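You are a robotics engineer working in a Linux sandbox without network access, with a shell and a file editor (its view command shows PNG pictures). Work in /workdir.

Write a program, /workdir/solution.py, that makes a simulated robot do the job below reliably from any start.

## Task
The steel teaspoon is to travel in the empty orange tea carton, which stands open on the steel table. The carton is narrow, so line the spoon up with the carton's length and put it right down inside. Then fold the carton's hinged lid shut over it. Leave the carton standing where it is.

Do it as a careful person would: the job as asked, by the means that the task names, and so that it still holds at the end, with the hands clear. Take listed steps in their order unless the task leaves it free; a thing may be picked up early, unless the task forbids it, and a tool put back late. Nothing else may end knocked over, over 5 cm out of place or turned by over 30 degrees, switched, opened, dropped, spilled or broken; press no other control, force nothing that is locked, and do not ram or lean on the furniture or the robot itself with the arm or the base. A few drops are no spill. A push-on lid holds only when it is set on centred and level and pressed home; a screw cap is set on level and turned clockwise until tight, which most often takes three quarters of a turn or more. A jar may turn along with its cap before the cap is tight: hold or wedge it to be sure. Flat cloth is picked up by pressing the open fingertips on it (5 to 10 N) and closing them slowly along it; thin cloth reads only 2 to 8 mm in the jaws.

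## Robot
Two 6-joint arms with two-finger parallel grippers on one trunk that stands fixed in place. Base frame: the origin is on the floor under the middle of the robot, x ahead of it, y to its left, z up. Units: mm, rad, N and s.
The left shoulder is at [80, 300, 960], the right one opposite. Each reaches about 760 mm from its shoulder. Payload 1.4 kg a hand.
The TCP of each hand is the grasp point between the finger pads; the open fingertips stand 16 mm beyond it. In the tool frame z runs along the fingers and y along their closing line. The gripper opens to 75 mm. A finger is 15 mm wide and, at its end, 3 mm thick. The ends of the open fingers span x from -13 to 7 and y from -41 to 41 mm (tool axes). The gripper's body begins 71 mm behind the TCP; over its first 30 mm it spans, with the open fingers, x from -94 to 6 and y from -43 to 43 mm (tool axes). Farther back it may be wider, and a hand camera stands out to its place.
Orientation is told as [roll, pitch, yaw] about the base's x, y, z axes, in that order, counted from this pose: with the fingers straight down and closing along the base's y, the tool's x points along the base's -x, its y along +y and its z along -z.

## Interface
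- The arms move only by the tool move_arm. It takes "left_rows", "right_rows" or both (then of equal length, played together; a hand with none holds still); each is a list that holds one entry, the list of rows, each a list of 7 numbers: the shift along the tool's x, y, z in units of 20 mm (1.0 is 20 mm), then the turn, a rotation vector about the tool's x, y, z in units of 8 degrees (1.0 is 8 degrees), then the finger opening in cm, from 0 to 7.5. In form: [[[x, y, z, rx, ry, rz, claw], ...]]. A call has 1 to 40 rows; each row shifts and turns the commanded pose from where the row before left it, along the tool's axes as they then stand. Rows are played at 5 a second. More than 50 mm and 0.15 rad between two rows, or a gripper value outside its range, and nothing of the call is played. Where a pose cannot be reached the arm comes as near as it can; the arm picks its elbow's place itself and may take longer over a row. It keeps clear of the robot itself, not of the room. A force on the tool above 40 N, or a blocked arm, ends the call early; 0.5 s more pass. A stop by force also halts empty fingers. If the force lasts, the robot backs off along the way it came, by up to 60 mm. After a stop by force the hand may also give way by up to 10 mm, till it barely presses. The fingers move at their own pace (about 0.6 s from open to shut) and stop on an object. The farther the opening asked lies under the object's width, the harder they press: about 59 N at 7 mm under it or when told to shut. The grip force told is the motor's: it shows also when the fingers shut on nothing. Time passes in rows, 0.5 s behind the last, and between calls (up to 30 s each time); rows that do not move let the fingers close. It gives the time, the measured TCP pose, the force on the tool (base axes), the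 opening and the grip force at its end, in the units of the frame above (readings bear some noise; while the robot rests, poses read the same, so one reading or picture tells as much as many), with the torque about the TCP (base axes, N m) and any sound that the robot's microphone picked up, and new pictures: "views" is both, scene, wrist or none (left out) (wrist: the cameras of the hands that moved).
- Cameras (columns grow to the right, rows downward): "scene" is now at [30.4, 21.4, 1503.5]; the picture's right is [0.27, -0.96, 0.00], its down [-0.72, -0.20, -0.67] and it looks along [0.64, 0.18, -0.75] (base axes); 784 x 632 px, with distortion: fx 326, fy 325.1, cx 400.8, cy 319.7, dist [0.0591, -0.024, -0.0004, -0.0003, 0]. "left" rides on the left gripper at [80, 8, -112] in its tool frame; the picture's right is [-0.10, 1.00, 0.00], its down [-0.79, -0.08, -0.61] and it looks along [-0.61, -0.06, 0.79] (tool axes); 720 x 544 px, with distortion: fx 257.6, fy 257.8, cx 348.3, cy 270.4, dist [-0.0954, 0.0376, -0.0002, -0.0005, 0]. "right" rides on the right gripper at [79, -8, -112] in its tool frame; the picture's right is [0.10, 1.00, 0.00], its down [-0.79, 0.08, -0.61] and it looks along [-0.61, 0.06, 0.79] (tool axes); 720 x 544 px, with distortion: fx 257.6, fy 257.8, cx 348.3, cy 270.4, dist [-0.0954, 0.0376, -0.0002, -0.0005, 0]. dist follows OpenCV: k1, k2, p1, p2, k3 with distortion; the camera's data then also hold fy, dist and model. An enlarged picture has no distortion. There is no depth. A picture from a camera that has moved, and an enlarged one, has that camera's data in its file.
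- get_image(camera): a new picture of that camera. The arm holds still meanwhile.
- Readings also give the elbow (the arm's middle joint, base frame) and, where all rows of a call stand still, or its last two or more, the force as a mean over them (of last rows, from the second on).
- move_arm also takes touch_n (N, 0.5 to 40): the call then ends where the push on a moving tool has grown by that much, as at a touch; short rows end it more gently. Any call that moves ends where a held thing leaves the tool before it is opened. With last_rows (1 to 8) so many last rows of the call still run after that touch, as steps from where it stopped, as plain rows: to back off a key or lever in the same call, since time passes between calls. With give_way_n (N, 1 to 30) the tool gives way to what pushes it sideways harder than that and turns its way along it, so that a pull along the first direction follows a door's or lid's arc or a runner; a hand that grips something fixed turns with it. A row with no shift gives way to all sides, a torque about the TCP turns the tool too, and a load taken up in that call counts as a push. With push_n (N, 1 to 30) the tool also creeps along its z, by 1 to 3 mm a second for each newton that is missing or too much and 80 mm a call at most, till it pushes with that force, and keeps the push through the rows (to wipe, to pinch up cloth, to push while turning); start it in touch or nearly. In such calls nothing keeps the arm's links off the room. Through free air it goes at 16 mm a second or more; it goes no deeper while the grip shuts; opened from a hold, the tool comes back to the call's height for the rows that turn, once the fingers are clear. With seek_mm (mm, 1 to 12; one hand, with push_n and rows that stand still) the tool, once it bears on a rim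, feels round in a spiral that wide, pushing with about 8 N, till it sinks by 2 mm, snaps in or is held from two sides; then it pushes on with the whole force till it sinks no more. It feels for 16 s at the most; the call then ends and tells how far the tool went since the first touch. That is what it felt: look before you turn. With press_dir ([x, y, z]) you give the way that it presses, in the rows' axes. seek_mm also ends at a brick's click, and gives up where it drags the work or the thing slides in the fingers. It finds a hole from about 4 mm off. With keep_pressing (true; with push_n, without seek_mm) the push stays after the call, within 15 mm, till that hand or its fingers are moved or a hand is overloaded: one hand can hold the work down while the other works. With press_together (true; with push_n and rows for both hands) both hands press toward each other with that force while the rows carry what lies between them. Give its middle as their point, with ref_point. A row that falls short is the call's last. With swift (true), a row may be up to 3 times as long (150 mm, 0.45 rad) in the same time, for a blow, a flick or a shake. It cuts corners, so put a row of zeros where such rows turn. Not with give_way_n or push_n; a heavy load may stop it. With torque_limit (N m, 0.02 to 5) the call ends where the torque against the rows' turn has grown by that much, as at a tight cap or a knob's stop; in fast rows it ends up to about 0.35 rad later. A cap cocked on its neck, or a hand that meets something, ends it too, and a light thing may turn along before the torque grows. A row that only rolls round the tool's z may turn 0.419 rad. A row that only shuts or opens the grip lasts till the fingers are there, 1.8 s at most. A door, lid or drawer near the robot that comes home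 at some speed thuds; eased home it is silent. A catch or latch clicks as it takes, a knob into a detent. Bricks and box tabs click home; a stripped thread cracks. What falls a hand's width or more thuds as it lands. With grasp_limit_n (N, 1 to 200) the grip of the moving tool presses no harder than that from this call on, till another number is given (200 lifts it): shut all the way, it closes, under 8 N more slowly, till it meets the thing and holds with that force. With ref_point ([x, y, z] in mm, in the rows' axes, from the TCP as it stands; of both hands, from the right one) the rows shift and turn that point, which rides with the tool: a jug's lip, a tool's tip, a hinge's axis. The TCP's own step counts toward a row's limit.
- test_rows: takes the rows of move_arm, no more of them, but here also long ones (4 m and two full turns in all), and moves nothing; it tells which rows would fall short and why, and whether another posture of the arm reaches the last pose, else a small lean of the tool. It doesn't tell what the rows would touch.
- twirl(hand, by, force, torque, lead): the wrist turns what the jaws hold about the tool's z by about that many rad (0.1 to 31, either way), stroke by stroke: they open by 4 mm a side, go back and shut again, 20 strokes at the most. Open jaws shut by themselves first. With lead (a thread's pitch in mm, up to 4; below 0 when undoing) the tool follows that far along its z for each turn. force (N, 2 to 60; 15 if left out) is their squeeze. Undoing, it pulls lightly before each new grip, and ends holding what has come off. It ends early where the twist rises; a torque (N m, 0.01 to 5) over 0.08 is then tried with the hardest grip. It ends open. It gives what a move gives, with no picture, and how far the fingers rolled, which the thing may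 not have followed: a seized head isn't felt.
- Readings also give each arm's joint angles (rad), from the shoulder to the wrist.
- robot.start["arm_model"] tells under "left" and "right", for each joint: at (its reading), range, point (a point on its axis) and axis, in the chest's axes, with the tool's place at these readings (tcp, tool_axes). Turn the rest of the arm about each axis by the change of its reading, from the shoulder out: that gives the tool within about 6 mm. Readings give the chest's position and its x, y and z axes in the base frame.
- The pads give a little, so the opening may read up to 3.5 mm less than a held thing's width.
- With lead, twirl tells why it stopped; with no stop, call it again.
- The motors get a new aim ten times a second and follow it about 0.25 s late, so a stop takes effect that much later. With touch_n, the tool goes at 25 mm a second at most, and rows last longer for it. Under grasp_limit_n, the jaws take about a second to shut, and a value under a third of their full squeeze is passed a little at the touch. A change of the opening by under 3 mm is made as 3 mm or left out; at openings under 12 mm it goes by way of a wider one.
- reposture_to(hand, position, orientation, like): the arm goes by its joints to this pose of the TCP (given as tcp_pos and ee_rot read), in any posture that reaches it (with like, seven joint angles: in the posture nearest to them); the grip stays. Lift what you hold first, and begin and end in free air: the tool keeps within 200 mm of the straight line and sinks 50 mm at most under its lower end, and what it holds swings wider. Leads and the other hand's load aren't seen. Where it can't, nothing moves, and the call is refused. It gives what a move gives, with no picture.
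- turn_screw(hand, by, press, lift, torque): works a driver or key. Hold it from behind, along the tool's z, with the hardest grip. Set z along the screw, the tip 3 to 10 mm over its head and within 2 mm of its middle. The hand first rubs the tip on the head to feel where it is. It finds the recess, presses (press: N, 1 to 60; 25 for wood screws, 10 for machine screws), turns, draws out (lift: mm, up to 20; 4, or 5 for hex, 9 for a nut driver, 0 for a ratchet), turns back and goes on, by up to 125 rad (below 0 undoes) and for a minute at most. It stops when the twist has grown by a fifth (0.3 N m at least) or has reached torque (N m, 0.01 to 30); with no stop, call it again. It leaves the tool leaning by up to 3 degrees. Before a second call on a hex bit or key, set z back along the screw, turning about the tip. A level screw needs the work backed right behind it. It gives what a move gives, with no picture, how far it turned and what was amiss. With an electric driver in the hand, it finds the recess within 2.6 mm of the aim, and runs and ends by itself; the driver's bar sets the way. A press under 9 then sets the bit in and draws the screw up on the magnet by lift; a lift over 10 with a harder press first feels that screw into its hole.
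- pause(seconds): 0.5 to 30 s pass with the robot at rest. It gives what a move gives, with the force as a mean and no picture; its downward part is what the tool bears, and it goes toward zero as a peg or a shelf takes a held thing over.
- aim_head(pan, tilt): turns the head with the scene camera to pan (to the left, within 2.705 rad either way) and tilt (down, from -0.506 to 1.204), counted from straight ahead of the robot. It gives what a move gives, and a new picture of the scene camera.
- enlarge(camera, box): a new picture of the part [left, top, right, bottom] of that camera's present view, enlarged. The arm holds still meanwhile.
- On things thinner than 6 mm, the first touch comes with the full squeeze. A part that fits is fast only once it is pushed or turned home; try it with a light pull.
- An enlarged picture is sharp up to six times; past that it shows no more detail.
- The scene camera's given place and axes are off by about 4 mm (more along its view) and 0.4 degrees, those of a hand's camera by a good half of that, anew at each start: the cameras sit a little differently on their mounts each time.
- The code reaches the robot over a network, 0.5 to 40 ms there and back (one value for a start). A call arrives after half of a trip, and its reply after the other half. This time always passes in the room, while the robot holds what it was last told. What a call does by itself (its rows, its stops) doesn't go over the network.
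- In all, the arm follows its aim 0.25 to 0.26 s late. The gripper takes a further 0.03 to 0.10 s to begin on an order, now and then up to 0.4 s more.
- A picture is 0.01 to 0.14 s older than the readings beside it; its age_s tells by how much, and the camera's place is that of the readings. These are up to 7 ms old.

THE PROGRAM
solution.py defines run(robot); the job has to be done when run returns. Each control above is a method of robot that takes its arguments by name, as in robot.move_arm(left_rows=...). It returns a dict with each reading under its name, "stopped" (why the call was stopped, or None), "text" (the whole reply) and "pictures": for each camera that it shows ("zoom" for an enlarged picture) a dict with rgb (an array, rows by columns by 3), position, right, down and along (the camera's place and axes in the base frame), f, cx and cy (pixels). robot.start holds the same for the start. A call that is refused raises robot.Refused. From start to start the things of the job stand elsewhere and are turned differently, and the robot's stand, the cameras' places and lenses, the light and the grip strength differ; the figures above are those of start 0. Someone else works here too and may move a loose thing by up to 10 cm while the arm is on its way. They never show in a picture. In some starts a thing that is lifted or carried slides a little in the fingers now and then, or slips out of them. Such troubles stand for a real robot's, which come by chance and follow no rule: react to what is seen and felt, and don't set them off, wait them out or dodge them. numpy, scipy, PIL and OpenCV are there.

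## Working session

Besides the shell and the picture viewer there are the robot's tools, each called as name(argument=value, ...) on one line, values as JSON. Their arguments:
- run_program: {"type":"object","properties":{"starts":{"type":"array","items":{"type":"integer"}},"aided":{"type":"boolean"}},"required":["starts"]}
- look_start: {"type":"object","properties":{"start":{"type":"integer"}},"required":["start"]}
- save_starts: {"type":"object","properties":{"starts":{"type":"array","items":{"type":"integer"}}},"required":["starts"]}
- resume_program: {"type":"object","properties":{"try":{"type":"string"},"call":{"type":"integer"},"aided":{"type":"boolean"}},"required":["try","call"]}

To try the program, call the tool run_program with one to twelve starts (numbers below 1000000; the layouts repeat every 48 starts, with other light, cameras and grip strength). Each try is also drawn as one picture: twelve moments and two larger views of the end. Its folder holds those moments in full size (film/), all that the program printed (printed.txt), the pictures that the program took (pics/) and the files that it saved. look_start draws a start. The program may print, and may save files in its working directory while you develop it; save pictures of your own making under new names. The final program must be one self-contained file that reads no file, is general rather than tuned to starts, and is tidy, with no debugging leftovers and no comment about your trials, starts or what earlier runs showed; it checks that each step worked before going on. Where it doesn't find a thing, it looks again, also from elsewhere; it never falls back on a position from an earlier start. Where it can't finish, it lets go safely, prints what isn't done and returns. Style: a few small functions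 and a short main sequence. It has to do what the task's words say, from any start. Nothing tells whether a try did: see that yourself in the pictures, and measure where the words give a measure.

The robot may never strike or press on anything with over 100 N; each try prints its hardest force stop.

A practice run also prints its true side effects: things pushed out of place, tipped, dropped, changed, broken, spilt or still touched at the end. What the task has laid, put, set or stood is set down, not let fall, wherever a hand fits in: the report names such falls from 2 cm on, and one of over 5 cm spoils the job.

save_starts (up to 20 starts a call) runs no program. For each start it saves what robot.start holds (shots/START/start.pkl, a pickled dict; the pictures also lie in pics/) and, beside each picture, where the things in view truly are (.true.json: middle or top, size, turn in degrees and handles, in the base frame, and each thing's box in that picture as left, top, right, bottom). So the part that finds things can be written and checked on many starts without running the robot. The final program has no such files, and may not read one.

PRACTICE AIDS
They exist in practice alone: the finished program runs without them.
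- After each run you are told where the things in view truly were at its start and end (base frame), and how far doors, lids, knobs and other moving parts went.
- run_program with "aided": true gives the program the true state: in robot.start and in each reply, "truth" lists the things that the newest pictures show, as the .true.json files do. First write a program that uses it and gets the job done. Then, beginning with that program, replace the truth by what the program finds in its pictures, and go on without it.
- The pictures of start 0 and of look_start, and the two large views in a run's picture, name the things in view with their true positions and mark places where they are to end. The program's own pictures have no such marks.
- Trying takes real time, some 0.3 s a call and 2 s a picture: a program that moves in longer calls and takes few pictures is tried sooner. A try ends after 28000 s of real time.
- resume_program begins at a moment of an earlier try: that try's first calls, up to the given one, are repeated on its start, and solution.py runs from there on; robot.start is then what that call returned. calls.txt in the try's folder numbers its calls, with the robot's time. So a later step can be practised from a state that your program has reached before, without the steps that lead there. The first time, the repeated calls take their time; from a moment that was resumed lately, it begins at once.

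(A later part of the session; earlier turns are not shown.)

```bash
cd /workdir && cat src/c_arm.py src/d_plan.py
```

```text
# ---------------------------------------------------------------- the robot

class Head:
    """The scene camera."""

    def __init__(self, robot):
        self.robot = robot

    def look(self, pan=None):
        if pan is not None:
            self.robot.aim_head(pan=pan, tilt=0.85)
        return self.robot.get_image(camera='scene')['pictures']['scene']

    def enlarge(self, box):
        return self.robot.enlarge(camera='scene', box=box)['pictures']['zoom']


class Arm:
    """One arm with its camera. It learns from sights of the carton where its hand truly is."""

    def __init__(self, robot, side):
        self.robot, self.side, self.sign = robot, side, 1 if side == 'left' else -1
        self.shoulder = np.array([60, 300 * self.sign, 960.0])
        self.low = np.array([-22.5 * self.sign - 38, -25, 28, -83, -68, -112])
        self.high = np.array([-22.5 * self.sign + 38, 85, 160, 83, 68, 112])
        self.error, self.sights = np.zeros(9), []       # offsets of the six joints and of the shoulder
        self.lag, self.held = np.zeros(6), None         # what the soft joints trail by; the spoon in the tool's frame
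        self.read(robot.start)
        self.aim, self.opening = self.reading, self.width
        pic = robot.start['pictures'][side]
        self.unskew = inv(fit_fingers(pic, self.reading, self.width))
        self.mount = self.unskew @ inv(self.reading) @ camera(pic)

    def read(self, reply):
        axes = Rotation.from_euler('xyz', reply[self.side + '_ee_rot']).as_matrix() @ np.diag([-1, 1, -1])
        self.reading = pose(axes, reply[self.side + '_tcp_pos'])
        self.q, self.width = joint_angles(self.shoulder, self.reading), reply[self.side + '_grip_width']

    def links(self, q, error=None):
        error = self.error if error is None else error
        return links(self.shoulder + error[6:], q + error[:6])

    def tool(self, q=None):
        return self.links(self.q if q is None else q)[2]

    def joints(self, T):
        return joint_angles(self.shoulder + self.error[6:], T) - self.error[:6]

    def raised(self, q, height):
        """The joint angles with the hand this much higher, lifted from the shoulder."""
        reach = norm(self.tool(q)[..., :2, 3] - self.shoulder[:2], axis=-1) - 20
        return q - np.degrees(height / reach)[..., None] * np.eye(6)[1]

    def strain(self, q):
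        """By how many degrees these joint angles pass the limits."""
        return (over(self.low - q) + over(q - self.high)).sum(-1)

    def learn(self, true_tool):
        """Take in one more sight of the tool's true pose; sights from postures like this one count more."""
        self.sights.append((self.q, true_tool))
        angles, tools = map(np.array, zip(*self.sights))
        doubt = np.outer(1 + 1.5 * np.tanh(norm(angles - self.q, axis=1) / 30), [0.8, 0.8, 0.8, 0.2, 0.2, 0.2])
        self.error = least_squares(lambda e: np.r_[(step(self.links(angles, e)[2], tools) / doubt).ravel(),
                                                   e[:6] / 2.5, e[6:] / 10], self.error, loss='soft_l1', f_scale=2).x

    def corrected(self, pic):
        eye = self.tool() @ self.unskew @ inv(self.reading) @ camera(pic)
        return dict(pic, right=eye[:3, 0], down=eye[:3, 1], along=eye[:3, 2], position=eye[:3, 3],
                    tool=self.tool(), opening=self.width)

    def look(self):
        self.read(self.robot.pause(seconds=0.5))
        return self.corrected(self.robot.get_image(camera=self.side)['pictures'][self.side])

    def enlarge(self, box):
        return self.corrected(self.robot.enlarge(camera=self.side, box=box)['pictures']['zoom'])

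    def send(self, rows):
        rows = [[*map(float, row), self.opening / 10] for row in rows]
        reply = self.robot.move_arm(**{self.side + '_rows': [rows]}, grasp_limit_n=25)
        self.read(reply)
        note_move(self, rows, reply)  # dev
        if reply['stopped'] or apart(self.aim, self.reading) > 40:
            self.aim, self.lag = self.reading, np.zeros(6)
            if 'left the tool' in (reply['stopped'] or ''):
                raise Slip('the spoon slipped')
            raise Setback(f"the {self.side} arm was stopped ({reply['stopped'] or 'short of its aim'})")

    def move(self, path, pace=30.0):
        """Go through these joint angles, by up to pace millimetres a row."""
        corners = [joint_angles(self.shoulder, self.aim)] + [q + self.lag for q in path]
        poses = [self.aim]
        for a, b in zip(corners, corners[1:]):
            fine = links(self.shoulder, np.linspace(a, b, 21))[2]
            rows = step(fine[:-1], fine[1:])
            size = max(norm(rows[:, :3], axis=1).max(), 4.5 * norm(rows[:, 3:], axis=1).max()) * 20
            poses += list(links(self.shoulder, np.linspace(a, b, int(size / pace) + 2)[1:])[2])
        for k in range(0, len(poses) - 1, 39):
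            part = np.array(poses[k:k + 40])
            self.aim = part[-1]
            self.send([*step(part[:-1], part[1:]) / [20, 20, 20, 8, 8, 8], np.zeros(6)])

    def settle(self, q, pace=8.0, tries=4):
        """Go to these joint angles and make up for what the soft joints fall short."""
        for _ in range(tries):
            self.move([q], pace)
            if apart(self.tool(q), self.tool()) < 1.5:
                return
            self.lag = np.clip(self.lag + 0.7 * (q - self.q), -3, 3)

    def grip(self, opening):
        self.opening = opening
        self.send(np.zeros((7 if opening == SHUT else 3, 6)))


# ---------------------------------------------------------------- planning

def off_line(points, a, b):
    """Level distance of points from the stretch between a and b."""
    way, d = (b - a)[:2], (points - a)[..., :2]
    return norm(d - np.clip(d @ way / (way @ way + 1), 0, 1)[..., None] * way, axis=-1)


def clearance(arm, q, room, opening, held=None, lid=None, touching=None):
    """How far the arm, and the spoon if held, keep from everything but the 'table' or 'lid' that the fingers touch."""
    elbow, wrist, tool = arm.links(q)
    lid, balls = room.lid if lid is None else lid, hand_balls(opening)
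    x, y, z = np.moveaxis(apply(tool, balls[:, :3]), -1, 0)
    home = room.carton[:3, 3]
    work = off_line(np.stack([x, y, z], -1), home, home if room.spoon is None else room.spoon[:3, 3])
    other_arm = np.maximum(np.maximum(arm.sign * y + 240, 1150 - z), x - 430)
    unknown_things = np.maximum(z - TABLE - 160, 300 - work)
    zone = np.minimum(np.minimum(other_arm, unknown_things), x - 110) - balls[:, 3]

    forearm = elbow[..., None, :3, 3] + np.linspace(0, 1, 6)[:, None] * (wrist - elbow)[..., None, :3, 3]
    spoon = np.zeros((0, 3)) if held is None else apply(held, SPOON_POINTS)
    points = np.concatenate([np.stack([x, y, z], -1), forearm, apply(tool, spoon)], -2)
    radii = np.r_[balls[:, 3], np.full(6, 45), np.zeros(spoon.shape[-2])]
    local = apply(inv(room.carton), points).astype(np.float32)
    table = (local[..., 2] - radii)[..., 12 * (touching == 'table'):]
    carton = (carton_distance(local, lid) - radii)[..., 12 * (touching == 'lid'):]
    edges = apply(inv(tool) @ room.carton, carton_points(lid)).astype(np.float32)
    hand = hand_distance(edges, opening) + (touching == 'lid') * 2 * over(edges[..., 2] + 40)
    return np.concatenate([zone, table, carton, hand], -1).min(-1)


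def plan_route(arm, room, goal, margin=30):
    """Joint angles from here to the goal, wide of everything; a held spoon stays above the table."""
    start, along = arm.q, np.linspace(0, 3, 37)
    blend = over(1 - abs(along[:, None] - np.arange(4)))
    straight = np.linspace(start, goal, 4)
    least = min(8, *clearance(arm, straight[[0, 3]], room, arm.opening, arm.held) - 2)

    def corners(X):
        return straight + np.pad(X.reshape(-1, 2, 6), ((0, 0), (1, 1), (0, 0)))

    def cost(X):
        Q = blend @ corners(X)
        free = clearance(arm, Q, room, arm.opening, arm.held)
        steps = norm(np.diff(Q, axis=1) * [8, 8, 6, 4, 3, 2], axis=-1)
        risk = over(margin - free)**2 / 60
        if arm.held is not None:
            centres = (arm.tool(Q) @ arm.held)[..., :3, 3]
            risk += over(off_line(centres, centres[0, 0], centres[0, -1]) - 50) / 5
        strain = arm.strain(Q[:, [12, 24]]).sum(-1)
        return (steps * (1 + risk[:, 1:] + risk[:, :-1])).sum(-1) + 300 * strain + 1e5 * over(least - free).sum(-1)

    best, reach = np.zeros(12), np.tile([20, 35, 35, 45, 45, 60], 2)
    if cost(best[None])[0] > 1.3 * norm((goal - start) * [8, 8, 6, 4, 3, 2]) + 300:
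        found, found_cost = evolve(cost, -reach, reach, 300, 25, 60)
        best = found if found_cost < cost(best[None])[0] else best
    if cost(best[None])[0] > 1e5:
        raise Setback(f'the {arm.side} arm has no clear way')
    return corners(best)[0, 1:]


def plan_view(arm, room, targets, wrist=None, distance=240):
    """The cost and the joint angles of the best view on the targets, with the last two joints about as asked."""
    inside = apply(inv(room.carton), targets)

    def cost(Q):
        eye = arm.tool(Q) @ arm.mount
        x, y, z = np.moveaxis(apply(inv(eye), targets), -1, 0)
        way, local = eye[:, :3, 3] - targets.mean(0), apply(inv(room.carton), eye[:, :3, 3])
        total = ((over(abs(atan(x, z)) - 35) + over(abs(atan(y, z) + 22) - 15)).mean(1)
                 + abs(norm(way, axis=1) - distance) / 10 + over(50 - atan(way[:, 2], norm(way[:, :2], axis=1))) / 3
                 + over(40 - clearance(arm, Q, room, WIDE)))
        if wrist is None:
            return total + 60 * np.mean([behind_carton(point, local, room.lid) for point in inside], 0)
        off_lid = abs((local[:, 1] - 29) * sin(room.lid) + (local[:, 2] - RIM) * cos(room.lid))
        return total + over(55 - off_lid) + abs(Q[:, 4:] - wrist) @ [0.12, 0.1]

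    q, least = evolve(cost, arm.low, arm.high, 2500, 35)
    return least, arm, q


def pinch(along, pitch, lean=0, facing=0):
    """The tool's pose in the spoon's frame, the fingertips down on the table on both sides of the handle."""
    axes = turn('x', lean) @ turn('y', pitch) @ turn('z', facing) @ turn('x', 180)
    rise = axes[..., 2, :3]
    corner = np.clip(-8 * rise[..., 0], -1, 1)
    depth = (spoon_height(along) - (5 - 3 * abs(corner)) * abs(rise[..., 0]) - 5 * abs(rise[..., 1])) / -rise[..., 2]
    return shift(along, 0, spoon_height(along)) @ axes @ shift(-1 - 3 * corner, 0, depth - 16)


def pinch_cost(arm, room, T):
    """A price for each of these tool poses on the table: 0 if it is easy, infinite if it is out of reach."""
    q = arm.joints(T)
    cost, within = np.full(len(T), np.inf), arm.strain(q) == 0
    low, middle, high = (clearance(arm, arm.raised(q[within], height), room, opening, touching='table')
                         for height, opening in ((0, NARROW), (HOVER / 2, NARROW), (HOVER, WIDE)))
    cost[within] = 6 * over(8 - np.minimum(low, middle)) + over(20 - high)
    return cost


def upturned(held):
    return held[..., 2, 2] > 0


def dipped(end, incline, yaw, roll, x, y, gap, upturned):
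    """The spoon's pose in the carton's frame, its bowl down near one end and the gap over the floor."""
    T = (turn('z', end) @ shift(x, y) @ turn('z', yaw) @ turn('y', incline) @ turn('x', roll + 180 * upturned)
         @ shift(-70, 0, -9.5))
    return shift(z=FLOOR + 2 + gap - apply(T, SPOON_POINTS)[..., 2].min(-1)) @ T


DIP_LOW, DIP_HIGH = [10, -12, -60, 60, -8, 0], [70, 12, 60, 67, 8, 80]


def dip_cost(arm, room, held, end, X):
    """How far the spoon has yet to sink from this dip, with a price on tight spots and on a sideways hand."""
    spoon = dipped(end, *X.T, upturned(held))
    fingers = np.linspace([0, 0, 16], [0, 0, -120], 18)
    points = np.concatenate([apply(spoon, SPOON_POINTS), apply(spoon @ inv(held), fingers)], -2)
    outside = np.minimum((abs(points[..., :2]) - [68, 21]).max(-1), RIM + 5 - points[..., 2])
    tool = room.carton @ spoon @ inv(held)
    q, sink = arm.joints(tool), (spoon @ [0, 0, 7, 1])[:, 2] - FLOOR - 7
    return (sink + 0.5 * X[:, 5] + 6 * over(outside.max(-1)) + 20 * arm.strain(q)
            + 6 * over(7 - clearance(arm, q, room, LOOSE)) + 60 * over(abs(tool[:, 2, 1]) - 0.4))


def final_grips(arms, room):
    """Pinches near the handle's end, each with its arm and the cost of the best dip into the carton."""
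    grips = []
    for arm, facing, pitch in product(arms, (0, 180), range(-32, 33, 8)):
        plans = [evolve(lambda X: dip_cost(arm, room, inv(pinch(X[:, 0], pitch, 0, facing)), end, X[:, 1:]),
                        [-58] + DIP_LOW, [-35] + DIP_HIGH, 500, 30, 60) for end in (0, 180)]
        x, least = min(plans, key=lambda plan: plan[1])
        grips.append((arm, pinch(x[0], pitch, 0, facing), least + facing / 30))
    return grips


def plan_dip(arm, room):
    """Joint angles with the held spoon just over the carton's mouth, and with its bowl down on the floor."""
    plans = [(*evolve(lambda X: dip_cost(arm, room, arm.held, end, X), DIP_LOW, DIP_HIGH, 1500, 80), end)
             for end in (0, 180)]
    x, least, end = min(plans, key=lambda plan: plan[1])
    bottom = arm.joints(room.carton @ dipped(end, *x, upturned(arm.held)) @ inv(arm.held))

    def cost(X):
        free = clearance(arm, bottom + X[:, None] * np.linspace(0, 1, 16)[1:, None], room, LOOSE, arm.held)
        height = apply(arm.tool(bottom + X) @ arm.held, SPOON_POINTS)[..., 2].min(-1) - TABLE - RIM
        return (norm(X, axis=1) / 3 + 5 * over(18 - height) + 2 * over(height - 22) + 20 * arm.strain(bottom + X)
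                + 0.7 * over(np.linspace(6, 18, 15) - free).sum(-1) + 30 * over(3 - free).sum(-1))

    way, way_cost = evolve(cost, [-15, -35, -40, -45, -35, -45], [15, 25, 40, 45, 35, 45], 600, 30, 80)
    note_dip(arm, room, x, least, end, way, way_cost, bottom)  # dev
    if least > 130 or way_cost > 250:
        raise Setback(f'the {arm.side} hand has no way into the carton')
    return bottom + way, bottom


def bare_spots(room):
    """The spoon's own place, and random ones on bare table."""
    spots = on_table(*RANDOM.uniform([300, -380, -180], [700, 380, 180], (12000, 3)).T)
    cells = (apply(spots, SPOON_POINTS)[..., 1::-1] - GRID[0, 0, 1::-1]) / 2
    return np.concatenate([room.spoon[None], spots[sample(room.bare, cells).min(-1) > 25][:1500]])


def plan_pick(arms, room):
    """The arm and the pinch to take the spoon with, and where to lay it for a better pinch, if that is needed."""
    spots = bare_spots(room)
    takes = np.array([dip + pinch_cost(arm, room, spots @ grip) for arm, grip, dip in room.grips])
    arm, grip, _ = room.grips[takes[:, 0].argmin()]
    options, movers = [(takes[:, 0].min(), arm, grip, None)], []
    along, lean = (v.ravel() for v in np.meshgrid([-30, -15, 0, 10], np.arange(-50, 51, 2.5)))
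    for arm, facing, pitch in product(arms, (0, 180), range(-48, 49, 8)):
        grips = pinch(along, pitch, lean, facing)
        cost = pinch_cost(arm, room, room.spoon @ grips) + lean**2 / 40 + abs(along) / 10 + abs(pitch) / 16
        puts = spots @ pinch(along[cost.argmin()], pitch, 0, facing)
        movers.append((cost.min(), arm, grips[cost.argmin()], puts, pinch_cost(arm, room, puts)))

    rest, lays = takes.min(0), np.array([mover[-1] for mover in movers])
    rest = np.minimum(rest, (lays + (lays + rest).min(1, keepdims=True) + 35).min(0))
    rest += norm(spots[:, :3, 3] - room.spoon[:3, 3], axis=1) / 40 + 20
    for cost, arm, grip, puts, lay in movers:
        best = 1 + (lay + rest)[1:].argmin()
        options.append((cost + lay[best] + rest[best], arm, grip, puts[best]))
    least, *plan = min(options, key=lambda option: option[0])
    note_pick(room, least, *plan, takes, len(spots))  # dev
    if least > 300:
        raise Setback('the spoon is out of reach')
    return plan


def lid_push(arm, room, X, share, gap=0):
    """Joint angles with the shut fingers the gap off the lid when this share of its swing is done,
    and how far the fingertips then reach past the lid's face."""
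    down, side, roll = (X[..., 2:5] + share * X[..., 5:8]).T
    way = room.carton[:3, 3] - arm.shoulder
    axes = turn('z', atan(way[1], way[0])) @ turn('y', down) @ turn('x', side) @ turn('z', roll)
    face = room.carton @ shift(0, 29, RIM + 1) @ turn('x', -room.lid * (1 - share))
    spot = shift(X[..., 0], -X[..., 1] - share * (44 - X[..., 1]))
    hand = spot @ pose((inv(face) @ axes)[..., :3, :3]) @ shift(-1, 0, -16)
    x, y, z = np.moveaxis(apply(hand, SHUT_FINGERS), -1, 0)
    past = (-z * (abs(x) < 77) * (-y < 59 + 11 * (abs(x - 6) < 38))).max(-1)
    return arm.joints(face @ shift(z=past + gap) @ hand), past


def plan_fold(arm, room):
    """The cost and the parameters of the best way for this arm to push the lid round."""
    def cost(X):
        start = arm.raised(lid_push(arm, room, X, 0, 15)[0], 40)
        total = (abs(X[:, 0]) / 10 + abs(X[:, 1] - 43) + norm(X[:, 5:], axis=1) / 10 + 20 * arm.strain(start)
                 + over(15 - clearance(arm, start, room, SHUT)))
        for share in np.linspace(0, 1, 6):
            q, past = lid_push(arm, room, X, share)
            free = clearance(arm, q, room, SHUT, lid=room.lid * (1 - share), touching='lid')
            flank = abs(arm.tool(q)[:, :3, 2] @ (room.carton @ turn('x', -room.lid * (1 - share)))[:3, 2] + 1)
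            total += 20 * arm.strain(q) + 2 * over(15 - free) + over(past - 5) / 2 + 100 * over(flank - 1.85)
        return total

    x, least = evolve(cost, [-58, 38, 90, -70, -112, -45, -60, -60], [58, 50, 185, 70, 112, 45, 60, 60], 2500, 35)
    note_fold(arm, x, least)  # dev
    return least, arm, x
```

```bash
cd /workdir && cat src/e_task.py src/z_dev.py build.py
```

```text
# ---------------------------------------------------------------- finding things

def travel(arm, room, goal):
    arm.lag = np.zeros(6)
    if abs(goal - arm.q).max() > 3:
        arm.move(plan_route(arm, room, goal))


def refit_carton(head, pic, room, rough):
    """Measure the carton and its lid in an enlarged picture, from a rough pose; tells whether it was there."""
    def place(x):
        return rough @ shift(*x.T[:3]) @ turn('z', x.T[3])

    close = head.enlarge(box_round(pic, apply(rough, carton_points(LID_OPEN)), 35))
    fits = [fit_carton(close, place, np.array([16, 16, 8, 8.0]), lid) for lid in {room.lid, lid_angle(close, rough)}]
    T, quality = max(fits, key=lambda fit: fit[1])
    if quality > 0.7:
        ray = T[:3, 3] - close['position']
        room.carton, room.lid = levelled(shift(*ray * (TABLE - T[2, 3]) / ray[2]) @ T), lid_angle(close, T)
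        room.picture = pic
    note_carton(close, T, quality, room.lid)  # dev
    return quality > 0.7


def find_carton(head, room):
    """Find the carton where it last was, or else anywhere; tells whether it has moved."""
    before = room.carton
    for pan in (None, 0.2, -0.2, 0.6):
        pic = head.look(pan)
        if (before is not None and refit_carton(head, pic, room, before)
                or refit_carton(head, pic, room, guess_carton(pic, room.lid))):
            moved = before is None or apart(before, room.carton) > 3
            room.grips = None if moved else room.grips
            return moved
    raise Setback('the carton was not found')


def check_carton(head, room):
    """Make sure that the carton has not been moved since it was last found."""
    count = new_orange(room.picture, head.look(), room.carton)
    log('new orange', count)  # dev
    if count > 25:
        raise Setback('the carton has been moved')


def sight_hand(arm, room, span):
    """Learn where the hand truly is from how its camera sees the carton; tells whether it saw it."""
    pic, tool, seen = arm.look(), arm.tool(), room.carton
    if in_sight(pic, apply(seen, carton_points(room.lid))).mean() < 0.6:
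        return False

    def place(x):
        return tool @ twist(x) @ inv(tool) @ seen

    seen, quality = fit_carton(pic, place, np.repeat(span, 3), room.lid)
    first = quality  # dev
    close = arm.enlarge(box_round(pic, apply(seen, carton_points(room.lid)), 20))
    seen, quality = fit_carton(close, place, np.repeat([3, 1.5], 3), room.lid)
    note_sight(arm, room, close, seen, quality, first)  # dev
    if quality > 0.73:
        arm.learn(room.carton @ inv(seen) @ tool)
    return quality > 0.73


def measure_arms(head, arms, room):
    """Learn each arm's errors from three sights of the carton."""
    for arm in arms:
        arm.sights, arm.error = [], np.zeros(9)
        for wrist in ((20, -60), (-20, 60), (0, 0), (-20, -80), (20, 80), (0, 30), (0, -30)):
            if len(arm.sights) < 3:
                travel(arm, room, plan_view(arm, room, apply(room.carton, carton_points(room.lid)[::8]), wrist)[2])
                if not sight_hand(arm, room, (10.0, 4.0) if arm.sights else (18.0, 8.0)):
                    check_carton(head, room)
        travel(arm, room, PARKED)
    if find_carton(head, room) or min(len(arm.sights) for arm in arms) < 2:
        raise Setback('the arms could not be measured against the carton')
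    room.measured = True


def best_spoon(pic, room, frames, span):
    """The best fit of the spoon, either way up, near these level frames: its frame, its pose there, its quality."""
    fits = []
    for frame, upturned in product(frames, (False, True)):
        T, quality = fit_spoon(pic, lambda x: frame @ shift(*x.T[:2]) @ turn('z', x.T[2]) @ resting(x.T[3], upturned),
                               np.array(span, float), room.carton)
        fits.append((quality - 0.03 * upturned, T))
    quality, T = max(fits, key=lambda fit: fit[0])
    note_spoon(pic, room, T, quality, [f[0] for f in fits])  # dev
    return T if quality > 0.55 else None


def refit_spoon(eye, pic, room, rough):
    """Measure the spoon on the table in an enlarged picture, from a rough pose; tells whether it was there."""
    T = best_spoon(eye.enlarge(box_round(pic, apply(rough, SPOON_POINTS), 40)), room, [rough], [25, 18, 14, 18])
    if T is not None:
        room.spoon = levelled(T @ shift(z=7))
        room.posture = inv(room.spoon) @ T
    return T is not None


def sight_spoon(eye, room):
    """Look for the spoon anywhere on the table; tells whether it was found."""
    pic = eye.look()
    return any(refit_spoon(eye, pic, room, guess) for guess in guess_spoons(roughness(pic, room.carton), 3))


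def sight_inside(arms, room):
    """Look into the carton; tells whether the spoon lies on its floor."""
    floor = apply(room.carton, np.array(list(product((-55, 0, 55), (-14, 14), [FLOOR + 5]))))
    _, arm, q = min((plan_view(arm, room, floor, distance=230) for arm in arms), key=lambda plan: plan[0])
    log('inside view', f'{_:.0f}')  # dev
    travel(arm, room, q)
    close = arm.enlarge(box_round(arm.look(), floor, 30))
    travel(arm, room, PARKED)
    frames = room.carton @ shift(z=FLOOR) @ turn('z', np.array([0, 180]))
    return best_spoon(close, room, frames, [8, 20, 14, 25]) is not None


def search_table(arms, room):
    """Look for the spoon with the hands' cameras, behind the carton first; tells whether it was found."""
    home = room.carton[:3, 3]
    away = on_table(*home[:2], atan(home[1], home[0]))
    for (x, y), arm in product(((110, 0), (0, -190), (0, 190)), arms[::-1]):
        cost, _, q = plan_view(arm, room, apply(away, np.array([[x, y - 50, 5], [x, y + 50, 5.0]])), distance=280)
        log('search view', x, y, arm.side, f'{cost:.0f}')  # dev
        if cost < 60:
            travel(arm, room, q)
            found = sight_spoon(arm, room)
            travel(arm, room, PARKED)
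            if found:
                return True
    return False


def find_spoon(head, arms, room):
    """Tells whether the spoon is in the carton; if it is not, it has been found on the table."""
    if room.released and sight_inside(arms, room):
        return True
    if sight_spoon(head, room) or search_table(arms, room):
        return False
    if room.released or sight_inside(arms, room):
        return True
    raise Setback('the spoon was not found')


# ---------------------------------------------------------------- handling

def bear_down(arm, q):
    """Go down to these joint angles and on, till something bears the hand."""
    heights = []
    while len(heights) < 3 or heights[-3] - heights[-1] > 2:
        if len(heights) == 8:
            raise Setback(f'the {arm.side} hand met nothing where it should have')
        arm.move([arm.raised(q, -3 * len(heights))], 4)
        heights.append(arm.tool()[2, 3])
    log('touch', r1(np.array(heights) - arm.tool(q)[2, 3]), 'tool axes', r1(step(arm.tool(q), arm.tool())))  # dev


def touch_table(arm, q):
    for height in (25, 16, 8):
        arm.settle(arm.raised(q, height), tries=1)
    bear_down(arm, q)


def check_grip(arm):
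    if not 3 < arm.width < 12:
        raise Slip('the spoon is not held by its edges')


def check_hold(arm):
    """Measure how the spoon now sits in the fingers."""
    pic, spoon = arm.look(), arm.tool() @ arm.held
    check_grip(arm)
    pivot = shift(*apply(inv(arm.held), np.array([[1, 0, 14.0]]))[0])
    close = arm.enlarge(box_round(pic, apply(spoon, SPOON_POINTS), 25))
    T, quality = fit_spoon(close, lambda x: spoon @ pivot @ twist(x) @ inv(pivot), np.array([8, 1, 1.5, 15, 12, 8.0]))
    note_hold(arm, close, T, quality, pivot)  # dev
    if quality > 0.55:
        arm.held = inv(arm.tool()) @ T


def pick(arm, room, grip):
    arm.grip(WIDE)
    travel(arm, room, arm.raised(arm.joints(room.spoon @ grip), HOVER))
    if not refit_spoon(arm, arm.look(), room, room.spoon):
        raise Setback('the spoon is not where it was')
    q = arm.joints(room.spoon @ grip)
    arm.grip(NARROW)
    touch_table(arm, q)
    if abs(grip[2, 1]) > 0.2:
        arm.grip(13)
        bear_down(arm, q)
    arm.held, room.pinch = inv(grip) @ room.posture, grip
    arm.grip(SHUT)
    arm.move([arm.raised(q, HOVER)], 10)
    check_hold(arm)


def lay(arm, room, T):
    q = arm.joints(T)
    travel(arm, room, arm.raised(q, HOVER))
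    touch_table(arm, q)
    arm.grip(NARROW)
    arm.held = None
    arm.move([arm.raised(q, HOVER)], 10)


def lower_into_carton(head, arm, room):
    mouth, bottom = (arm.tool(q) for q in plan_dip(arm, room))
    travel(arm, room, arm.joints(mouth))
    held = arm.held  # dev
    check_hold(arm)  # dev
    arm.held = held  # dev
    sight_hand(arm, room, (7.0, 2.5))
    way, depth = np.linspace(arm.joints(mouth), arm.joints(bottom), 7), 0
    try:
        for depth, q in enumerate(way):
            arm.settle(q, tries=2 if depth < 6 else 3)
            if depth % 2 == 0:
                check_carton(head, room)
        check_grip(arm)
        note_in(arm, room)  # dev
        arm.grip(LOOSE)
        arm.held, room.released = None, True
        note_in(arm, room)  # dev
    finally:
        for q in way[:depth][::-1]:
            arm.settle(q, tries=1)


def move_spoon(head, arms, room):
    """Take the spoon into the carton, or to a place where it can be gripped for that."""
    room.released = False
    room.bare = bare_table(roughness(room.picture, room.carton), room)
    room.grips = room.grips or final_grips(arms, room)
    arm, grip, put = plan_pick(arms, room)
    pick(arm, room, grip)
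    if put is None:
        lower_into_carton(head, arm, room)
    else:
        lay(arm, room, put)


def fold_lid(head, arms, room):
    cost, arm, x = min((plan_fold(arm, room) for arm in arms), key=lambda plan: plan[0])
    log(f'FOLD {arm.side[0]} {cost:.0f}', brief=True)  # dev
    if cost > 200:
        raise Setback('the lid is out of reach')

    def push(share, gap):
        return lid_push(arm, room, x, share, gap)[0]

    arm.grip(SHUT)
    travel(arm, room, arm.raised(push(0, 15), 40))
    sight_hand(arm, room, (7.0, 2.5))
    arm.settle(push(0, 15), tries=2)
    check_carton(head, room)
    for share in np.linspace(0, 0.9, 8):
        arm.settle(push(share, 1), 5, tries=1)
    room.lid = 0
    arm.move([push(1, 2)], 2)
    bear_down(arm, push(1, 0))
    arm.move([arm.raised(push(1, 0), 40)], 8)


def put_back(head, arm, room):
    """Lay the held spoon down on the nearest free piece of table."""
    upright = pinch((room.pinch @ [1, 0, 16, 1])[0], atan(-room.pinch[0, 2], -room.pinch[2, 2]), 0, 180 * (room.pinch[1, 1] > 0))
    if arm.tool()[2, 3] > TABLE + 100:
        arm.move([arm.raised(arm.q, 60)], 10)
        travel(arm, room, arm.raised(arm.joints(room.spoon @ room.pinch), 220))
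        find_carton(head, room)
    spots = bare_spots(room)
    free = carton_distance(apply(inv(room.carton) @ spots, SPOON_POINTS), room.lid).min(-1)
    cost = pinch_cost(arm, room, spots @ upright) + apart(spots, room.spoon) / 40 + 10 * over(20 - free)
    lay(arm, room, spots[cost.argmin()] @ upright)


def clear_hands(head, arms, room):
    """Empty the hands and park them."""
    for arm in arms:
        if arm.width < 0.5:
            arm.held = None
        if arm.held is not None:
            put_back(head, arm, room)
        if clearance(arm, arm.q, room, arm.opening) < 10:
            arm.move([arm.raised(arm.q, 50)], 10)
        travel(arm, room, PARKED)


def next_step(head, arms, room):
    """See how things stand and do what comes next; tells whether the job is done."""
    find_carton(head, room)
    if not room.measured:
        measure_arms(head, arms, room)
    room.stowed = room.stowed or find_spoon(head, arms, room)
    done = room.stowed and room.lid < 4
    if not room.stowed:
        move_spoon(head, arms, room)
    elif not done:
        fold_lid(head, arms, room)
    return done


def run(robot):
    head, arms = Head(robot), [Arm(robot, 'left'), Arm(robot, 'right')]
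    room = SimpleNamespace(carton=None, lid=LID_OPEN, picture=None, bare=None, spoon=None, posture=None, pinch=None,
                           grips=None, measured=False, released=False, stowed=False)
    DEV.room = room  # dev
    for arm in arms:
        arm.opening = WIDE
        arm.move([PARKED])
    patience = 24
    while patience > 0:
        patience -= 1
        try:
            if room.carton is not None:
                clear_hands(head, arms, room)
            if next_step(head, arms, room):
                log('DONE lid', room.lid, brief=True)  # dev
                return
        except Setback as trouble:
            log('!', str(trouble)[:45], brief=True)  # dev
            patience -= 0 if isinstance(trouble, Slip) else 2
    print('not done')


import json,pickle,time,traceback
DEV=SimpleNamespace(truth={},n=0,calls=0,t0=time.process_time(),f=None,robot=None,brief=[])
def log(*a,brief=False):
    t=' '.join(str(v) for v in a)
    DEV.f.write(f'[{DEV.calls}] {t}\n');DEV.f.flush()
    if brief: DEV.brief.append(t)
def r1(v,n=1): return np.round(np.asarray(v,float),n).tolist()
def true_pose(name):
    t=DEV.truth.get(name)
    if t is None: return None
    return on_table(*t['centre'][:2],t['yaw'])
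def rel(room_carton,T):
    S,C=true_pose('teaspoon'),true_pose('tea box')
    if S is None or C is None: return ''
    t=DEV.truth['teaspoon']
    est=C@inv(room_carton)@T
    c=(est@[0,0,7,1])[:3]
    return f"err {r1(c-t['centre'])} yaw {(atan(est[1,0],est[0,0])-t['yaw']+180)%360-180:.1f} tilt est {np.degrees(np.arccos(est[2,2])):.0f} true {t.get('tilt')}"
def overlay(pic,P,name,extra=None):
    DEV.n+=1;im=np.ascontiguousarray(pic['rgb'][...,::-1])
    pickle.dump(({k:v for k,v in pic.items() if k!='rgb'},cv2.imencode('.png',im)[1],extra,dict(DEV.truth)),open(f'd{DEV.n:02d}_{name}.pkl','wb'))
    for u,v in project(pic,P):
        if abs(u)<3000 and abs(v)<3000: cv2.circle(im,(int(u*8),int(v*8)),8,(0,255,0),-1,cv2.LINE_AA,3)
    cv2.imwrite(f'o{DEV.n:02d}_{name}.jpg',im);return f'o{DEV.n:02d}'
def note_move(arm,rows,r):
    d=step(arm.aim,arm.reading);want=links(arm.shoulder,joint_angles(arm.shoulder,arm.aim)-arm.lag)[2]
    odd=[l for l in r['text'].split('\n') if not l.startswith(('left_','right_','time_s','chest','head pan','truth')) and l.strip() and 'played' not in l][:3]
    log('   mv',arm.side[0],len(rows),r1(arm.tool()[:3,3],0),'miss',r1(arm.reading[:3,3]-want[:3,3]),f'{norm(step(want,arm.reading)[3:]):.1f}','F',r1(r[arm.side+'_contact_force'],0),'w',arm.width,r['stopped'] or '',[o[:150] for o in odd if 'heard' in o or 'reach' in o or 'short' in o] or '')
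    if r['stopped']: log('STOP',r['stopped'],brief='left the tool' not in r['stopped'])
def note_carton(pic,T,q,lid):
    C=true_pose('tea box');log('carton',overlay(pic,apply(T,carton_look(pic,T,lid)[0]),'carton',dict(T=T,lid=lid)),f'q{q:.2f}','lid',lid,r1(T[:3,3]),'' if C is None else r1(step(C,T)))
def note_lid(pic,room): log('LID',room.lid,overlay(pic,apply(room.carton,carton_look(pic,room.carton,room.lid)[0]),'lid',dict(T=room.carton,lid=room.lid)),brief=True)
def note_sight(arm,room,pic,seen,q,q0):
    log('sight',arm.side,overlay(pic,apply(seen,carton_look(pic,seen,room.lid)[0]),'sight',dict(T=seen,lid=room.lid,prior=room.carton)),f'q{q0:.2f} {q:.2f}','tool off',r1(step(arm.tool(),room.carton@inv(seen)@arm.tool())),'carton',r1(step(room.carton,seen)))
def note_spoon(pic,room,T,q,qs):
    log('spoon','wrist' if 'tool' in pic else 'head',overlay(pic,apply(T,SPOON_OUTLINE[0]),'spoon',dict(T=T,carton=room.carton)),f'q{q:.2f}',r1(qs,2),r1(T[:2,3]),rel(room.carton,T))
def note_hold(arm,pic,T,q,pivot):
    log('hold',overlay(pic,apply(T,SPOON_OUTLINE[0]),'hold',dict(T=T,held=arm.held,carton=DEV.room.carton)),f'q{q:.2f}','w',arm.width,r1(step(arm.tool()@arm.held@pivot,T@pivot)),'nominal',rel(DEV.room.carton,arm.tool()@arm.held),'| fit',rel(DEV.room.carton,T))
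def gdesc(g):
    z=g[:3,2];return f"f{int(g[1,1]>0)*180} s{(g@[1,0,16,1])[0]:.0f} p{atan(-z[0],np.hypot(z[1],z[2])):.0f} l{atan(z[1],-z[2]):.0f}"
def note_pick(room,least,arm,grip,put,takes,n):
    DEV.n+=1;im=room.picture['rgb'][...,::-1].copy()
    for u,v in project(room.picture,GRID[::5,::5][room.bare[::5,::5]>25]): cv2.circle(im,(int(u),int(v)),0,(255,0,0),-1)
    if put is not None: cv2.circle(im,tuple(int(v) for v in project(room.picture,(put@[0,0,16,1])[None,:3])[0]),4,(0,255,0),-1)
    cv2.imwrite(f'o{DEV.n:02d}_bare.jpg',im)
    log(f"(dir {takes[:,0].min():.0f} best {min(g[2] for g in room.grips):.0f} n{n})",'' if put is None else r1(put[:2,3],0))
    log(f"{'PICK' if put is None else 'STAGE'} {least:.0f} {arm.side[0]} {gdesc(grip)}",brief=True)
def note_dip(arm,room,x,c,end,way,wc,bottom): log(f'DIP {c:.0f}/{wc:.0f}',brief=True);log(end,r1(x,0),'clear',r1(clearance(arm,bottom+way*np.linspace(0,1,7)[:,None],room,LOOSE,arm.held),0))
def note_fold(arm,x,c): log(f'fold {arm.side[0]} {c:.0f}',r1(x,0))
def note_in(arm,room):
    if not DEV.aided: return
    pic=arm.look();Head(arm.robot).look();S,C=true_pose('teaspoon'),true_pose('tea box');t=DEV.truth.get('teaspoon')
    if arm.held is not None: log('in',overlay(pic,apply(arm.tool()@arm.held,SPOON_OUTLINE[0]),'in'),rel(room.carton,arm.tool()@arm.held))
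    log('in',r1(apply(inv(C),np.array([t['centre']]))[0],0),t.get('tilt'),brief=arm.held is None)
class Spy:
    def __init__(s,robot): s.robot=robot;s.start=robot.start;s.take(robot.start)
    def take(s,r):
        for t in r.get('truth') or []: DEV.truth[t['name']]=t
    def __getattr__(s,k):
        f=getattr(s.robot,k)
        if k=='Refused': return f
        def g(**kw):
            DEV.calls+=1;r=f(**kw);s.take(r);return r
        return g
real_run=run
def run(robot):
    DEV.f=open('log.txt','w');DEV.aided='truth' in robot.start
    try: real_run(Spy(robot))
    except Exception as e:
        log(traceback.format_exc());log('CRASH',repr(e),brief=True)
    log(f'cpu {time.process_time()-DEV.t0:.0f} calls {DEV.calls}',brief=True)
    print(' | '.join(DEV.brief)[-400:])
import sys,glob
parts=[open(f).read() for f in sorted(glob.glob('src/[a-y]_*.py'))]
s=''.join(parts)
if sys.argv[1:]==['final']: s=''.join(l for l in s.splitlines(True) if not l.rstrip().endswith('# dev'))
else: s+=open('src/z_dev.py').read()+''.join(open(f).read() for f in sys.argv[1:])
open('solution.py','w').write(s);compile(s,'solution.py','exec');print(len(s.splitlines()),'lines')
```

```bash
cd /workdir && ls runs | tail -8; for s in 8 13; do echo == $s; grep -v ' mv ' runs/018_start$s/log.txt | cut -c1-220 | head -70; done
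```

```text
018_start13
018_start14
018_start16
018_start17
018_start21
018_start24
018_start3
018_start8
== 8
[4] carton o01 q0.95 lid 105.0 [636.3, 126.8, 899.9] [-4.6, -5.7, -4.1, 0.0, 0.0, 0.5]
[8] sight left o02 q0.69 0.56 tool off [3.6, -24.4, -18.8, -6.2, 4.3, 1.6] carton [20.8, -18.7, -21.7, -5.6, -2.9, 4.3]
[9] new orange 0
[13] sight left o03 q0.94 0.95 tool off [-0.6, -9.6, 10.8, 3.5, 0.5, 1.4] carton [7.0, -8.0, 16.7, -3.3, -1.4, 1.2]
[17] sight left o04 q0.95 0.94 tool off [4.5, -3.8, -2.1, -0.4, -0.9, -0.2] carton [2.6, 0.4, 1.0, 0.8, 0.5, -0.4]
[21] sight left o05 q0.95 0.99 tool off [0.8, -1.5, -1.4, -0.5, -0.3, -0.3] carton [-0.4, -0.8, -0.6, -0.6, -0.1, -0.3]
[26] sight right o06 q0.91 0.92 tool off [7.6, 19.8, 7.5, -2.6, -2.1, -0.9] carton [17.7, 6.7, 23.2, -1.0, -3.0, -1.3]
[30] sight right o07 q0.96 0.87 tool off [4.3, -0.0, 1.1, 1.0, -0.1, 0.3] carton [1.2, -5.6, -0.7, -0.5, -0.9, -0.3]
[34] sight right o08 q0.93 0.94 tool off [3.1, 0.9, 0.4, 0.6, 0.1, 0.4] carton [-2.3, 2.7, -1.0, -0.3, 0.6, 0.2]
[37] carton o09 q0.97 lid 105.0 [636.3, 126.7, 899.9] [-4.6, -5.8, -4.1, 0.0, 0.0, 0.5]
[39] spoon head o10 q0.80 [0.8, 0.51] [680.1, -134.5] err [0.6, -0.5, 0.0] yaw -0.0 tilt est 3 true 0
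[39] (dir inf best 53 n870) [605.0, -155.0]
[39] STAGE 287 r f180 s-8 p-48 l5
[44] spoon wrist o12 q0.84 [0.84, 0.4] [678.0, -134.3] err [-1.5, -0.4, 0.0] yaw 0.3 tilt est 2 true 0
[52] touch [2.9, -0.1, -1.0, -0.7] tool axes [0.2, 1.2, 1.0, -0.2, -0.1, 0.1]
[57] hold o13 q0.70 w 5.6 [-5.6, 0.8, -1.3, 3.8, 2.3, -0.2] nominal err [-0.2, -0.8, 0.0] yaw 1.2 tilt est 3 true 5 | fit err [-4.8, 2.2, -2.0] yaw 1.0 tilt est 5 true 5
[64] touch [-0.6, -0.4, -1.0] tool axes [-0.3, -1.5, 1.8, 0.1, -0.0, -0.3]
[69] carton o14 q0.95 lid 105.0 [636.2, 126.7, 900.0] [-4.7, -5.7, -4.0, 0.0, 0.0, 0.5]
[71] spoon head o15 q0.74 [0.74, 0.59] [615.6, -136.2] err [-0.2, 2.1, 0.0] yaw -0.8 tilt est 2 true 0
[71] (dir inf best 53 n915) [600.0, -108.0]
[71] STAGE 284 r f180 s11 p-48 l0
[76] spoon wrist o17 q0.74 [0.74, 0.5] [613.0, -135.6] err [-2.9, 2.7, 0.0] yaw 0.2 tilt est 3 true 0
[84] touch [0.6, -0.0, -1.6, -1.3] tool axes [1.0, 0.3, 0.9, -0.5, 0.2, 0.1]
[89] hold o18 q0.88 w 4.9 [8.6, 1.2, -0.8, 2.6, -2.2, -0.6] nominal err [-2.7, 3.8, -0.7] yaw 0.6 tilt est 8 true 3 | fit err [-0.9, 12.2, -1.6] yaw 0.2 tilt est 7 true 3
[96] touch [-0.0, -0.1, -1.2] tool axes [0.3, -0.3, 1.5, -0.0, -0.3, -0.1]
[101] carton o19 q0.96 lid 105.0 [636.3, 126.7, 899.9] [-4.7, -5.7, -4.1, 0.0, 0.0, 0.5]
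[103] spoon head o20 q0.85 [0.85, 0.5] [602.9, -108.8] err [0.3, 1.6, 0.0] yaw -0.8 tilt est 3 true 0
[103] (dir 260 best 53 n952) 
[103] PICK 260 r f0 s-38 p-32 l-0
[108] spoon wrist o22 q0.70 [0.7, 0.6] [599.2, -108.0] err [-2.0, 2.1, 0.0] yaw -0.5 tilt est 10 true 0
[115] touch [0.3, -1.0, -1.4] tool axes [-0.7, -0.3, 1.2, 0.2, 0.0, -0.0]
[119] ! the spoon is not held by its edges
[122] carton o23 q0.96 lid 105.0 [636.3, 126.7, 899.9] [-4.6, -5.8, -4.1, 0.0, 0.0, 0.5]
[124] spoon head o24 q0.71 [0.71, 0.49] [672.9, -67.9] err [-0.8, 1.3, 0.0] yaw -0.2 tilt est 14 true 13
[124] (dir inf best 53 n703) [601.0, -201.0]
[124] STAGE 296 r f180 s-27 p-48 l-15
[129] spoon wrist o26 q0.80 [0.8, 0.57] [672.9, -69.5] err [-1.2, -0.2, 0.0] yaw 0.4 tilt est 18 true 13
[136] touch [2.0, 1.4, 1.0] tool axes [-1.3, -0.9, 0.2, -0.1, -0.1, -0.2]
[140] touch [0.6, 0.6, -0.3] tool axes [-0.5, -0.7, 1.2, -0.3, -0.6, -0.3]
[145] hold o27 q0.84 w 6.6 [-3.6, 0.9, 0.2, 8.1, 1.6, 0.2] nominal err [0.8, 0.7, 0.9] yaw 0.7 tilt est 21 true 13 | fit err [-0.8, -2.5, -0.2] yaw 0.4 tilt est 13 true 13
[152] touch [-0.9, -1.3, -1.4] tool axes [-0.1, 0.8, 2.2, 0.2, -0.4, 0.1]
[157] carton o28 q0.96 lid 105.0 [636.3, 126.7, 899.9] [-4.7, -5.8, -4.1, 0.0, 0.0, 0.5]
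[159] spoon head o29 q0.69 [0.69, 0.37] [631.8, -226.9] err [-0.7, -0.8, 0.0] yaw -0.5 tilt est 1 true 5
[159] (dir 260 best 53 n918) 
[159] PICK 260 r f0 s-38 p-32 l-0
[164] spoon wrist o31 q0.63 [0.62, 0.63] [628.0, -228.1] err [-3.7, -0.7, 1.0] yaw 1.0 tilt est 167 true 5
[171] touch [-1.1, -1.0, -1.5] tool axes [-1.2, -0.8, 1.1, -0.3, 0.2, -0.5]
[176] hold o32 q0.63 w 7.3 [1.3, 1.3, -1.0, -11.9, 1.3, 1.4] nominal err [-3.3, -1.4, 1.4] yaw 1.5 tilt est 163 true 9 | fit err [-3.5, -3.2, 2.6] yaw -0.0 tilt est 175 true 9
[176] DIP 157/363
[176] 0 [24.0, 12.0, -60.0, 61.0, 6.0, 11.0] clear [-3.0, 0.0, 7.0, 1.0, 5.0, 49.0, 86.0]
[176] ! the right hand has no way into the carton
[183] touch [1.1, -1.4, -1.7, -1.6] tool axes [-0.6, -0.8, 1.4, -0.2, -0.0, -0.2]
[188] carton o33 q0.96 lid 105.0 [636.3, 126.7, 899.9] [-4.7, -5.8, -4.1, 0.0, 0.0, 0.5]
[190] spoon head o34 q0.68 [0.68, 0.53] [634.7, -226.1] err [-0.9, -0.1, 0.0] yaw -0.7 tilt est 1 true 5
[190] (dir 260 best 53 n959) 
[190] PICK 260 r f0 s-38 p-32 l-0
[195] spoon wrist o36 q0.67 [0.67, 0.61] [632.0, -223.6] err [-5.4, 0.6, 0.0] yaw 2.9 tilt est 23 true 5
[203] touch [5.9, -0.6, -1.1, -1.3] tool axes [-1.1, 0.0, 0.8, -0.3, -0.1, -0.3]
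[208] hold o37 q0.68 w 7.7 [0.1, 0.1, 0.2, -19.5, -0.0, -2.6] nominal err [-3.4, 0.3, -0.1] yaw 2.0 tilt est 29 true 5 | fit err [-3.9, -0.4, -0.5] yaw -0.4 tilt est 9 true 5
[208] DIP 158/7
[208] 0 [19.0, 11.0, -60.0, 60.0, -5.0, 73.0] clear [8.0, 11.0, 14.0, 19.0, 24.0, 25.0, 25.0]
[208] ! the right hand has no way into the carton
[215] touch [0.1, -0.9, -1.3] tool axes [0.1, -0.1, 1.5, -0.2, 0.5, -0.1]
[220] carton o38 q0.95 lid 105.0 [636.2, 126.7, 900.0] [-4.7, -5.7, -4.0, 0.0, 0.0, 0.5]
[222] spoon head o39 q0.71 [0.71, 0.4] [634.1, -225.6] err [0.1, -0.3, 0.0] yaw 0.1 tilt est 4 true 0
[222] (dir 260 best 53 n911) 
[222] PICK 260 r f0 s-38 p-32 l-0
[227] spoon wrist o41 q0.70 [0.68, 0.7] [634.9, -226.0] err [-1.6, -2.3, 1.0] yaw 3.6 tilt est 158 true 0
[237] touch [11.5, 3.6, 0.8, -0.3, -1.3, -1.6] tool axes [-0.8, -1.5, 1.4, 0.2, -0.0, -0.1]
[242] hold o42 q0.76 w 7.3 [1.4, -1.3, -0.5, 17.5, 1.6, 2.8] nominal err [-1.8, -3.2, 1.2] yaw 2.1 tilt est 165 true 6 | fit err [-2.7, -5.4, 2.1] yaw -0.4 tilt est 178 true 6
== 13
[4] carton o01 q0.96 lid 42.0 [582.0, 114.3, 909.5] [3.7, -4.9, 5.5, 0.0, 0.0, 0.6]
[8] sight left o02 q0.69 0.68 tool off [-1.9, 5.6, 8.1, -2.5, 0.9, -1.4] carton [-0.1, 9.3, 10.7, 2.9, 0.1, -0.2]
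[9] new orange 0
[13] sight left o03 q0.76 0.78 tool off [5.4, -6.6, 9.1, 1.8, 0.5, 0.6] carton [6.6, 5.5, 12.8, 1.8, -0.7, 0.3]
[17] sight left o04 q0.68 0.65 tool off [-3.1, -5.0, 1.1, -0.1, 1.3, -0.0] carton [-4.1, 2.9, 0.4, 1.2, -0.5, -0.1]
[18] new orange 0
[22] sight left o05 q0.68 0.72 tool off [0.2, -1.3, 1.7, -0.9, 0.1, -0.2] carton [-0.9, 1.7, 0.3, 0.9, 0.1, -0.2]
[23] new orange 0
[27] sight left o06 q0.60 0.52 tool off [1.7, 11.8, 11.4, 6.3, -1.8, -0.6] carton [-4.6, 8.7, 4.9, 6.1, -0.4, 2.5]
[28] new orange 0
[32] sight left o07 q0.79 0.80 tool off [-1.5, -0.4, 1.9, 1.1, 0.6, -0.4] carton [-0.7, 3.8, 2.0, 1.2, -0.3, -0.3]
[36] sight left o08 q0.65 0.65 tool off [0.2, -5.6, -1.5, -0.2, 0.1, 0.2] carton [-4.4, 0.5, -2.6, 0.1, -0.2, 0.1]
[37] new orange 0
[42] sight right o09 q0.77 0.73 tool off [-7.1, 8.2, -12.2, 4.6, -0.5, 3.7] carton [15.6, 8.2, -3.7, -2.1, -5.3, 1.5]
[43] new orange 0
[47] sight right o10 q0.73 0.80 tool off [7.4, 1.4, -12.6, -2.6, 0.1, 2.5] carton [10.5, 6.7, -13.5, -0.4, -3.0, 2.0]
[51] sight right o11 q0.72 0.68 tool off [-2.0, 0.6, 1.7, -0.1, -0.1, 0.2] carton [1.2, -2.7, -0.9, -0.0, -0.2, 0.1]
[52] new orange 0
[56] sight right o12 q0.80 0.82 tool off [2.4, -1.0, 1.2, -0.1, -0.1, 0.3] carton [0.1, -1.8, 0.4, 0.3, -0.0, 0.1]
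[60] sight right o13 q0.59 0.73 tool off [0.0, -4.6, -2.5, -2.0, 1.5, -0.2] carton [5.0, -2.5, 0.0, -2.0, -1.4, -0.8]
[63] carton o14 q0.92 lid 42.0 [582.5, 114.4, 908.6] [3.7, -4.4, 4.6, 0.0, 0.0, 0.6]
[65] spoon head o15 q0.78 [0.78, 0.5] [740.6, -121.9] err [1.0, -2.9, 0.0] yaw -0.5 tilt est 3 true 0
[65] (dir inf best 60 n1326) 
[65] PICK inf l f0 s-55 p-32 l-0
[65] ! the spoon is out of reach
[67] carton o17 q0.92 lid 42.0 [582.6, 114.4, 908.6] [3.7, -4.3, 4.6, 0.0, 0.0, 0.6]
[69] spoon head o18 q0.81 [0.81, 0.43] [740.6, -121.9] err [0.9, -2.9, 0.0] yaw -0.5 tilt est 3 true 0
[69] (dir inf best 60 n1334) 
[69] PICK inf l f0 s-55 p-32 l-0
[69] ! the spoon is out of reach
[71] carton o20 q0.93 lid 42.0 [582.6, 114.4, 908.6] [3.7, -4.3, 4.6, 0.0, 0.0, 0.6]
[73] spoon head o21 q0.80 [0.8, 0.37] [740.6, -121.9] err [0.9, -2.9, 0.0] yaw -0.5 tilt est 3 true 0
[73] (dir inf best 60 n1296) 
[73] PICK inf l f0 s-55 p-32 l-0
[73] ! the spoon is out of reach
[75] carton o23 q0.92 lid 42.0 [582.6, 114.4, 908.6] [3.7, -4.3, 4.6, 0.0, 0.0, 0.6]
[77] spoon head o24 q0.80 [0.8, 0.33] [740.6, -121.9] err [0.9, -2.9, 0.0] yaw -0.5 tilt est 3 true 0
[77] (dir inf best 60 n1278) 
[77] PICK inf l f0 s-55 p-32 l-0
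[77] ! the spoon is out of reach
[79] carton o26 q0.93 lid 42.0 [582.6, 114.4, 908.6] [3.7, -4.4, 4.6, 0.0, 0.0, 0.6]
[81] spoon head o27 q0.80 [0.8, 0.41] [740.6, -121.9] err [0.9, -2.8, 0.0] yaw -0.5 tilt est 3 true 0
[81] (dir inf best 60 n1290) 
[81] PICK inf l f0 s-55 p-32 l-0
[81] ! the spoon is out of reach
[83] carton o29 q0.92 lid 42.0 [582.6, 114.4, 908.6] [3.7, -4.3, 4.6, 0.0, 0.0, 0.6]
[85] spoon head o30 q0.82 [0.82, 0.35] [740.5, -121.9] err [0.8, -2.9, 0.0] yaw -0.5 tilt est 3 true 0
[85] (dir inf best 60 n1315) 
[85] PICK inf l f0 s-55 p-32 l-0
[85] ! the spoon is out of reach
[87] carton o32 q0.93 lid 42.0 [582.6, 114.4, 908.6] [3.7, -4.3, 4.6, 0.0, 0.0, 0.6]
[89] spoon head o33 q0.80 [0.8, 0.49] [740.6, -121.9] err [0.9, -2.9, 0.0] yaw -0.5 tilt est 3 true 0
[89] (dir inf best 60 n1226) 
[89] PICK inf l f0 s-55 p-32 l-0
[89] ! the spoon is out of reach
[91] carton o35 q0.91 lid 42.0 [582.6, 114.4, 908.6] [3.7, -4.4, 4.6, 0.0, 0.0, 0.7]
[93] spoon head o36 q0.80 [0.8, 0.33] [740.6, -121.9] err [0.9, -2.9, 0.0] yaw -0.5 tilt est 3 true 0
[93] (dir inf best 60 n1277) 
[93] PICK inf l f0 s-55 p-32 l-0
[93] ! the spoon is out of reach
[93] cpu 42 calls 93
```

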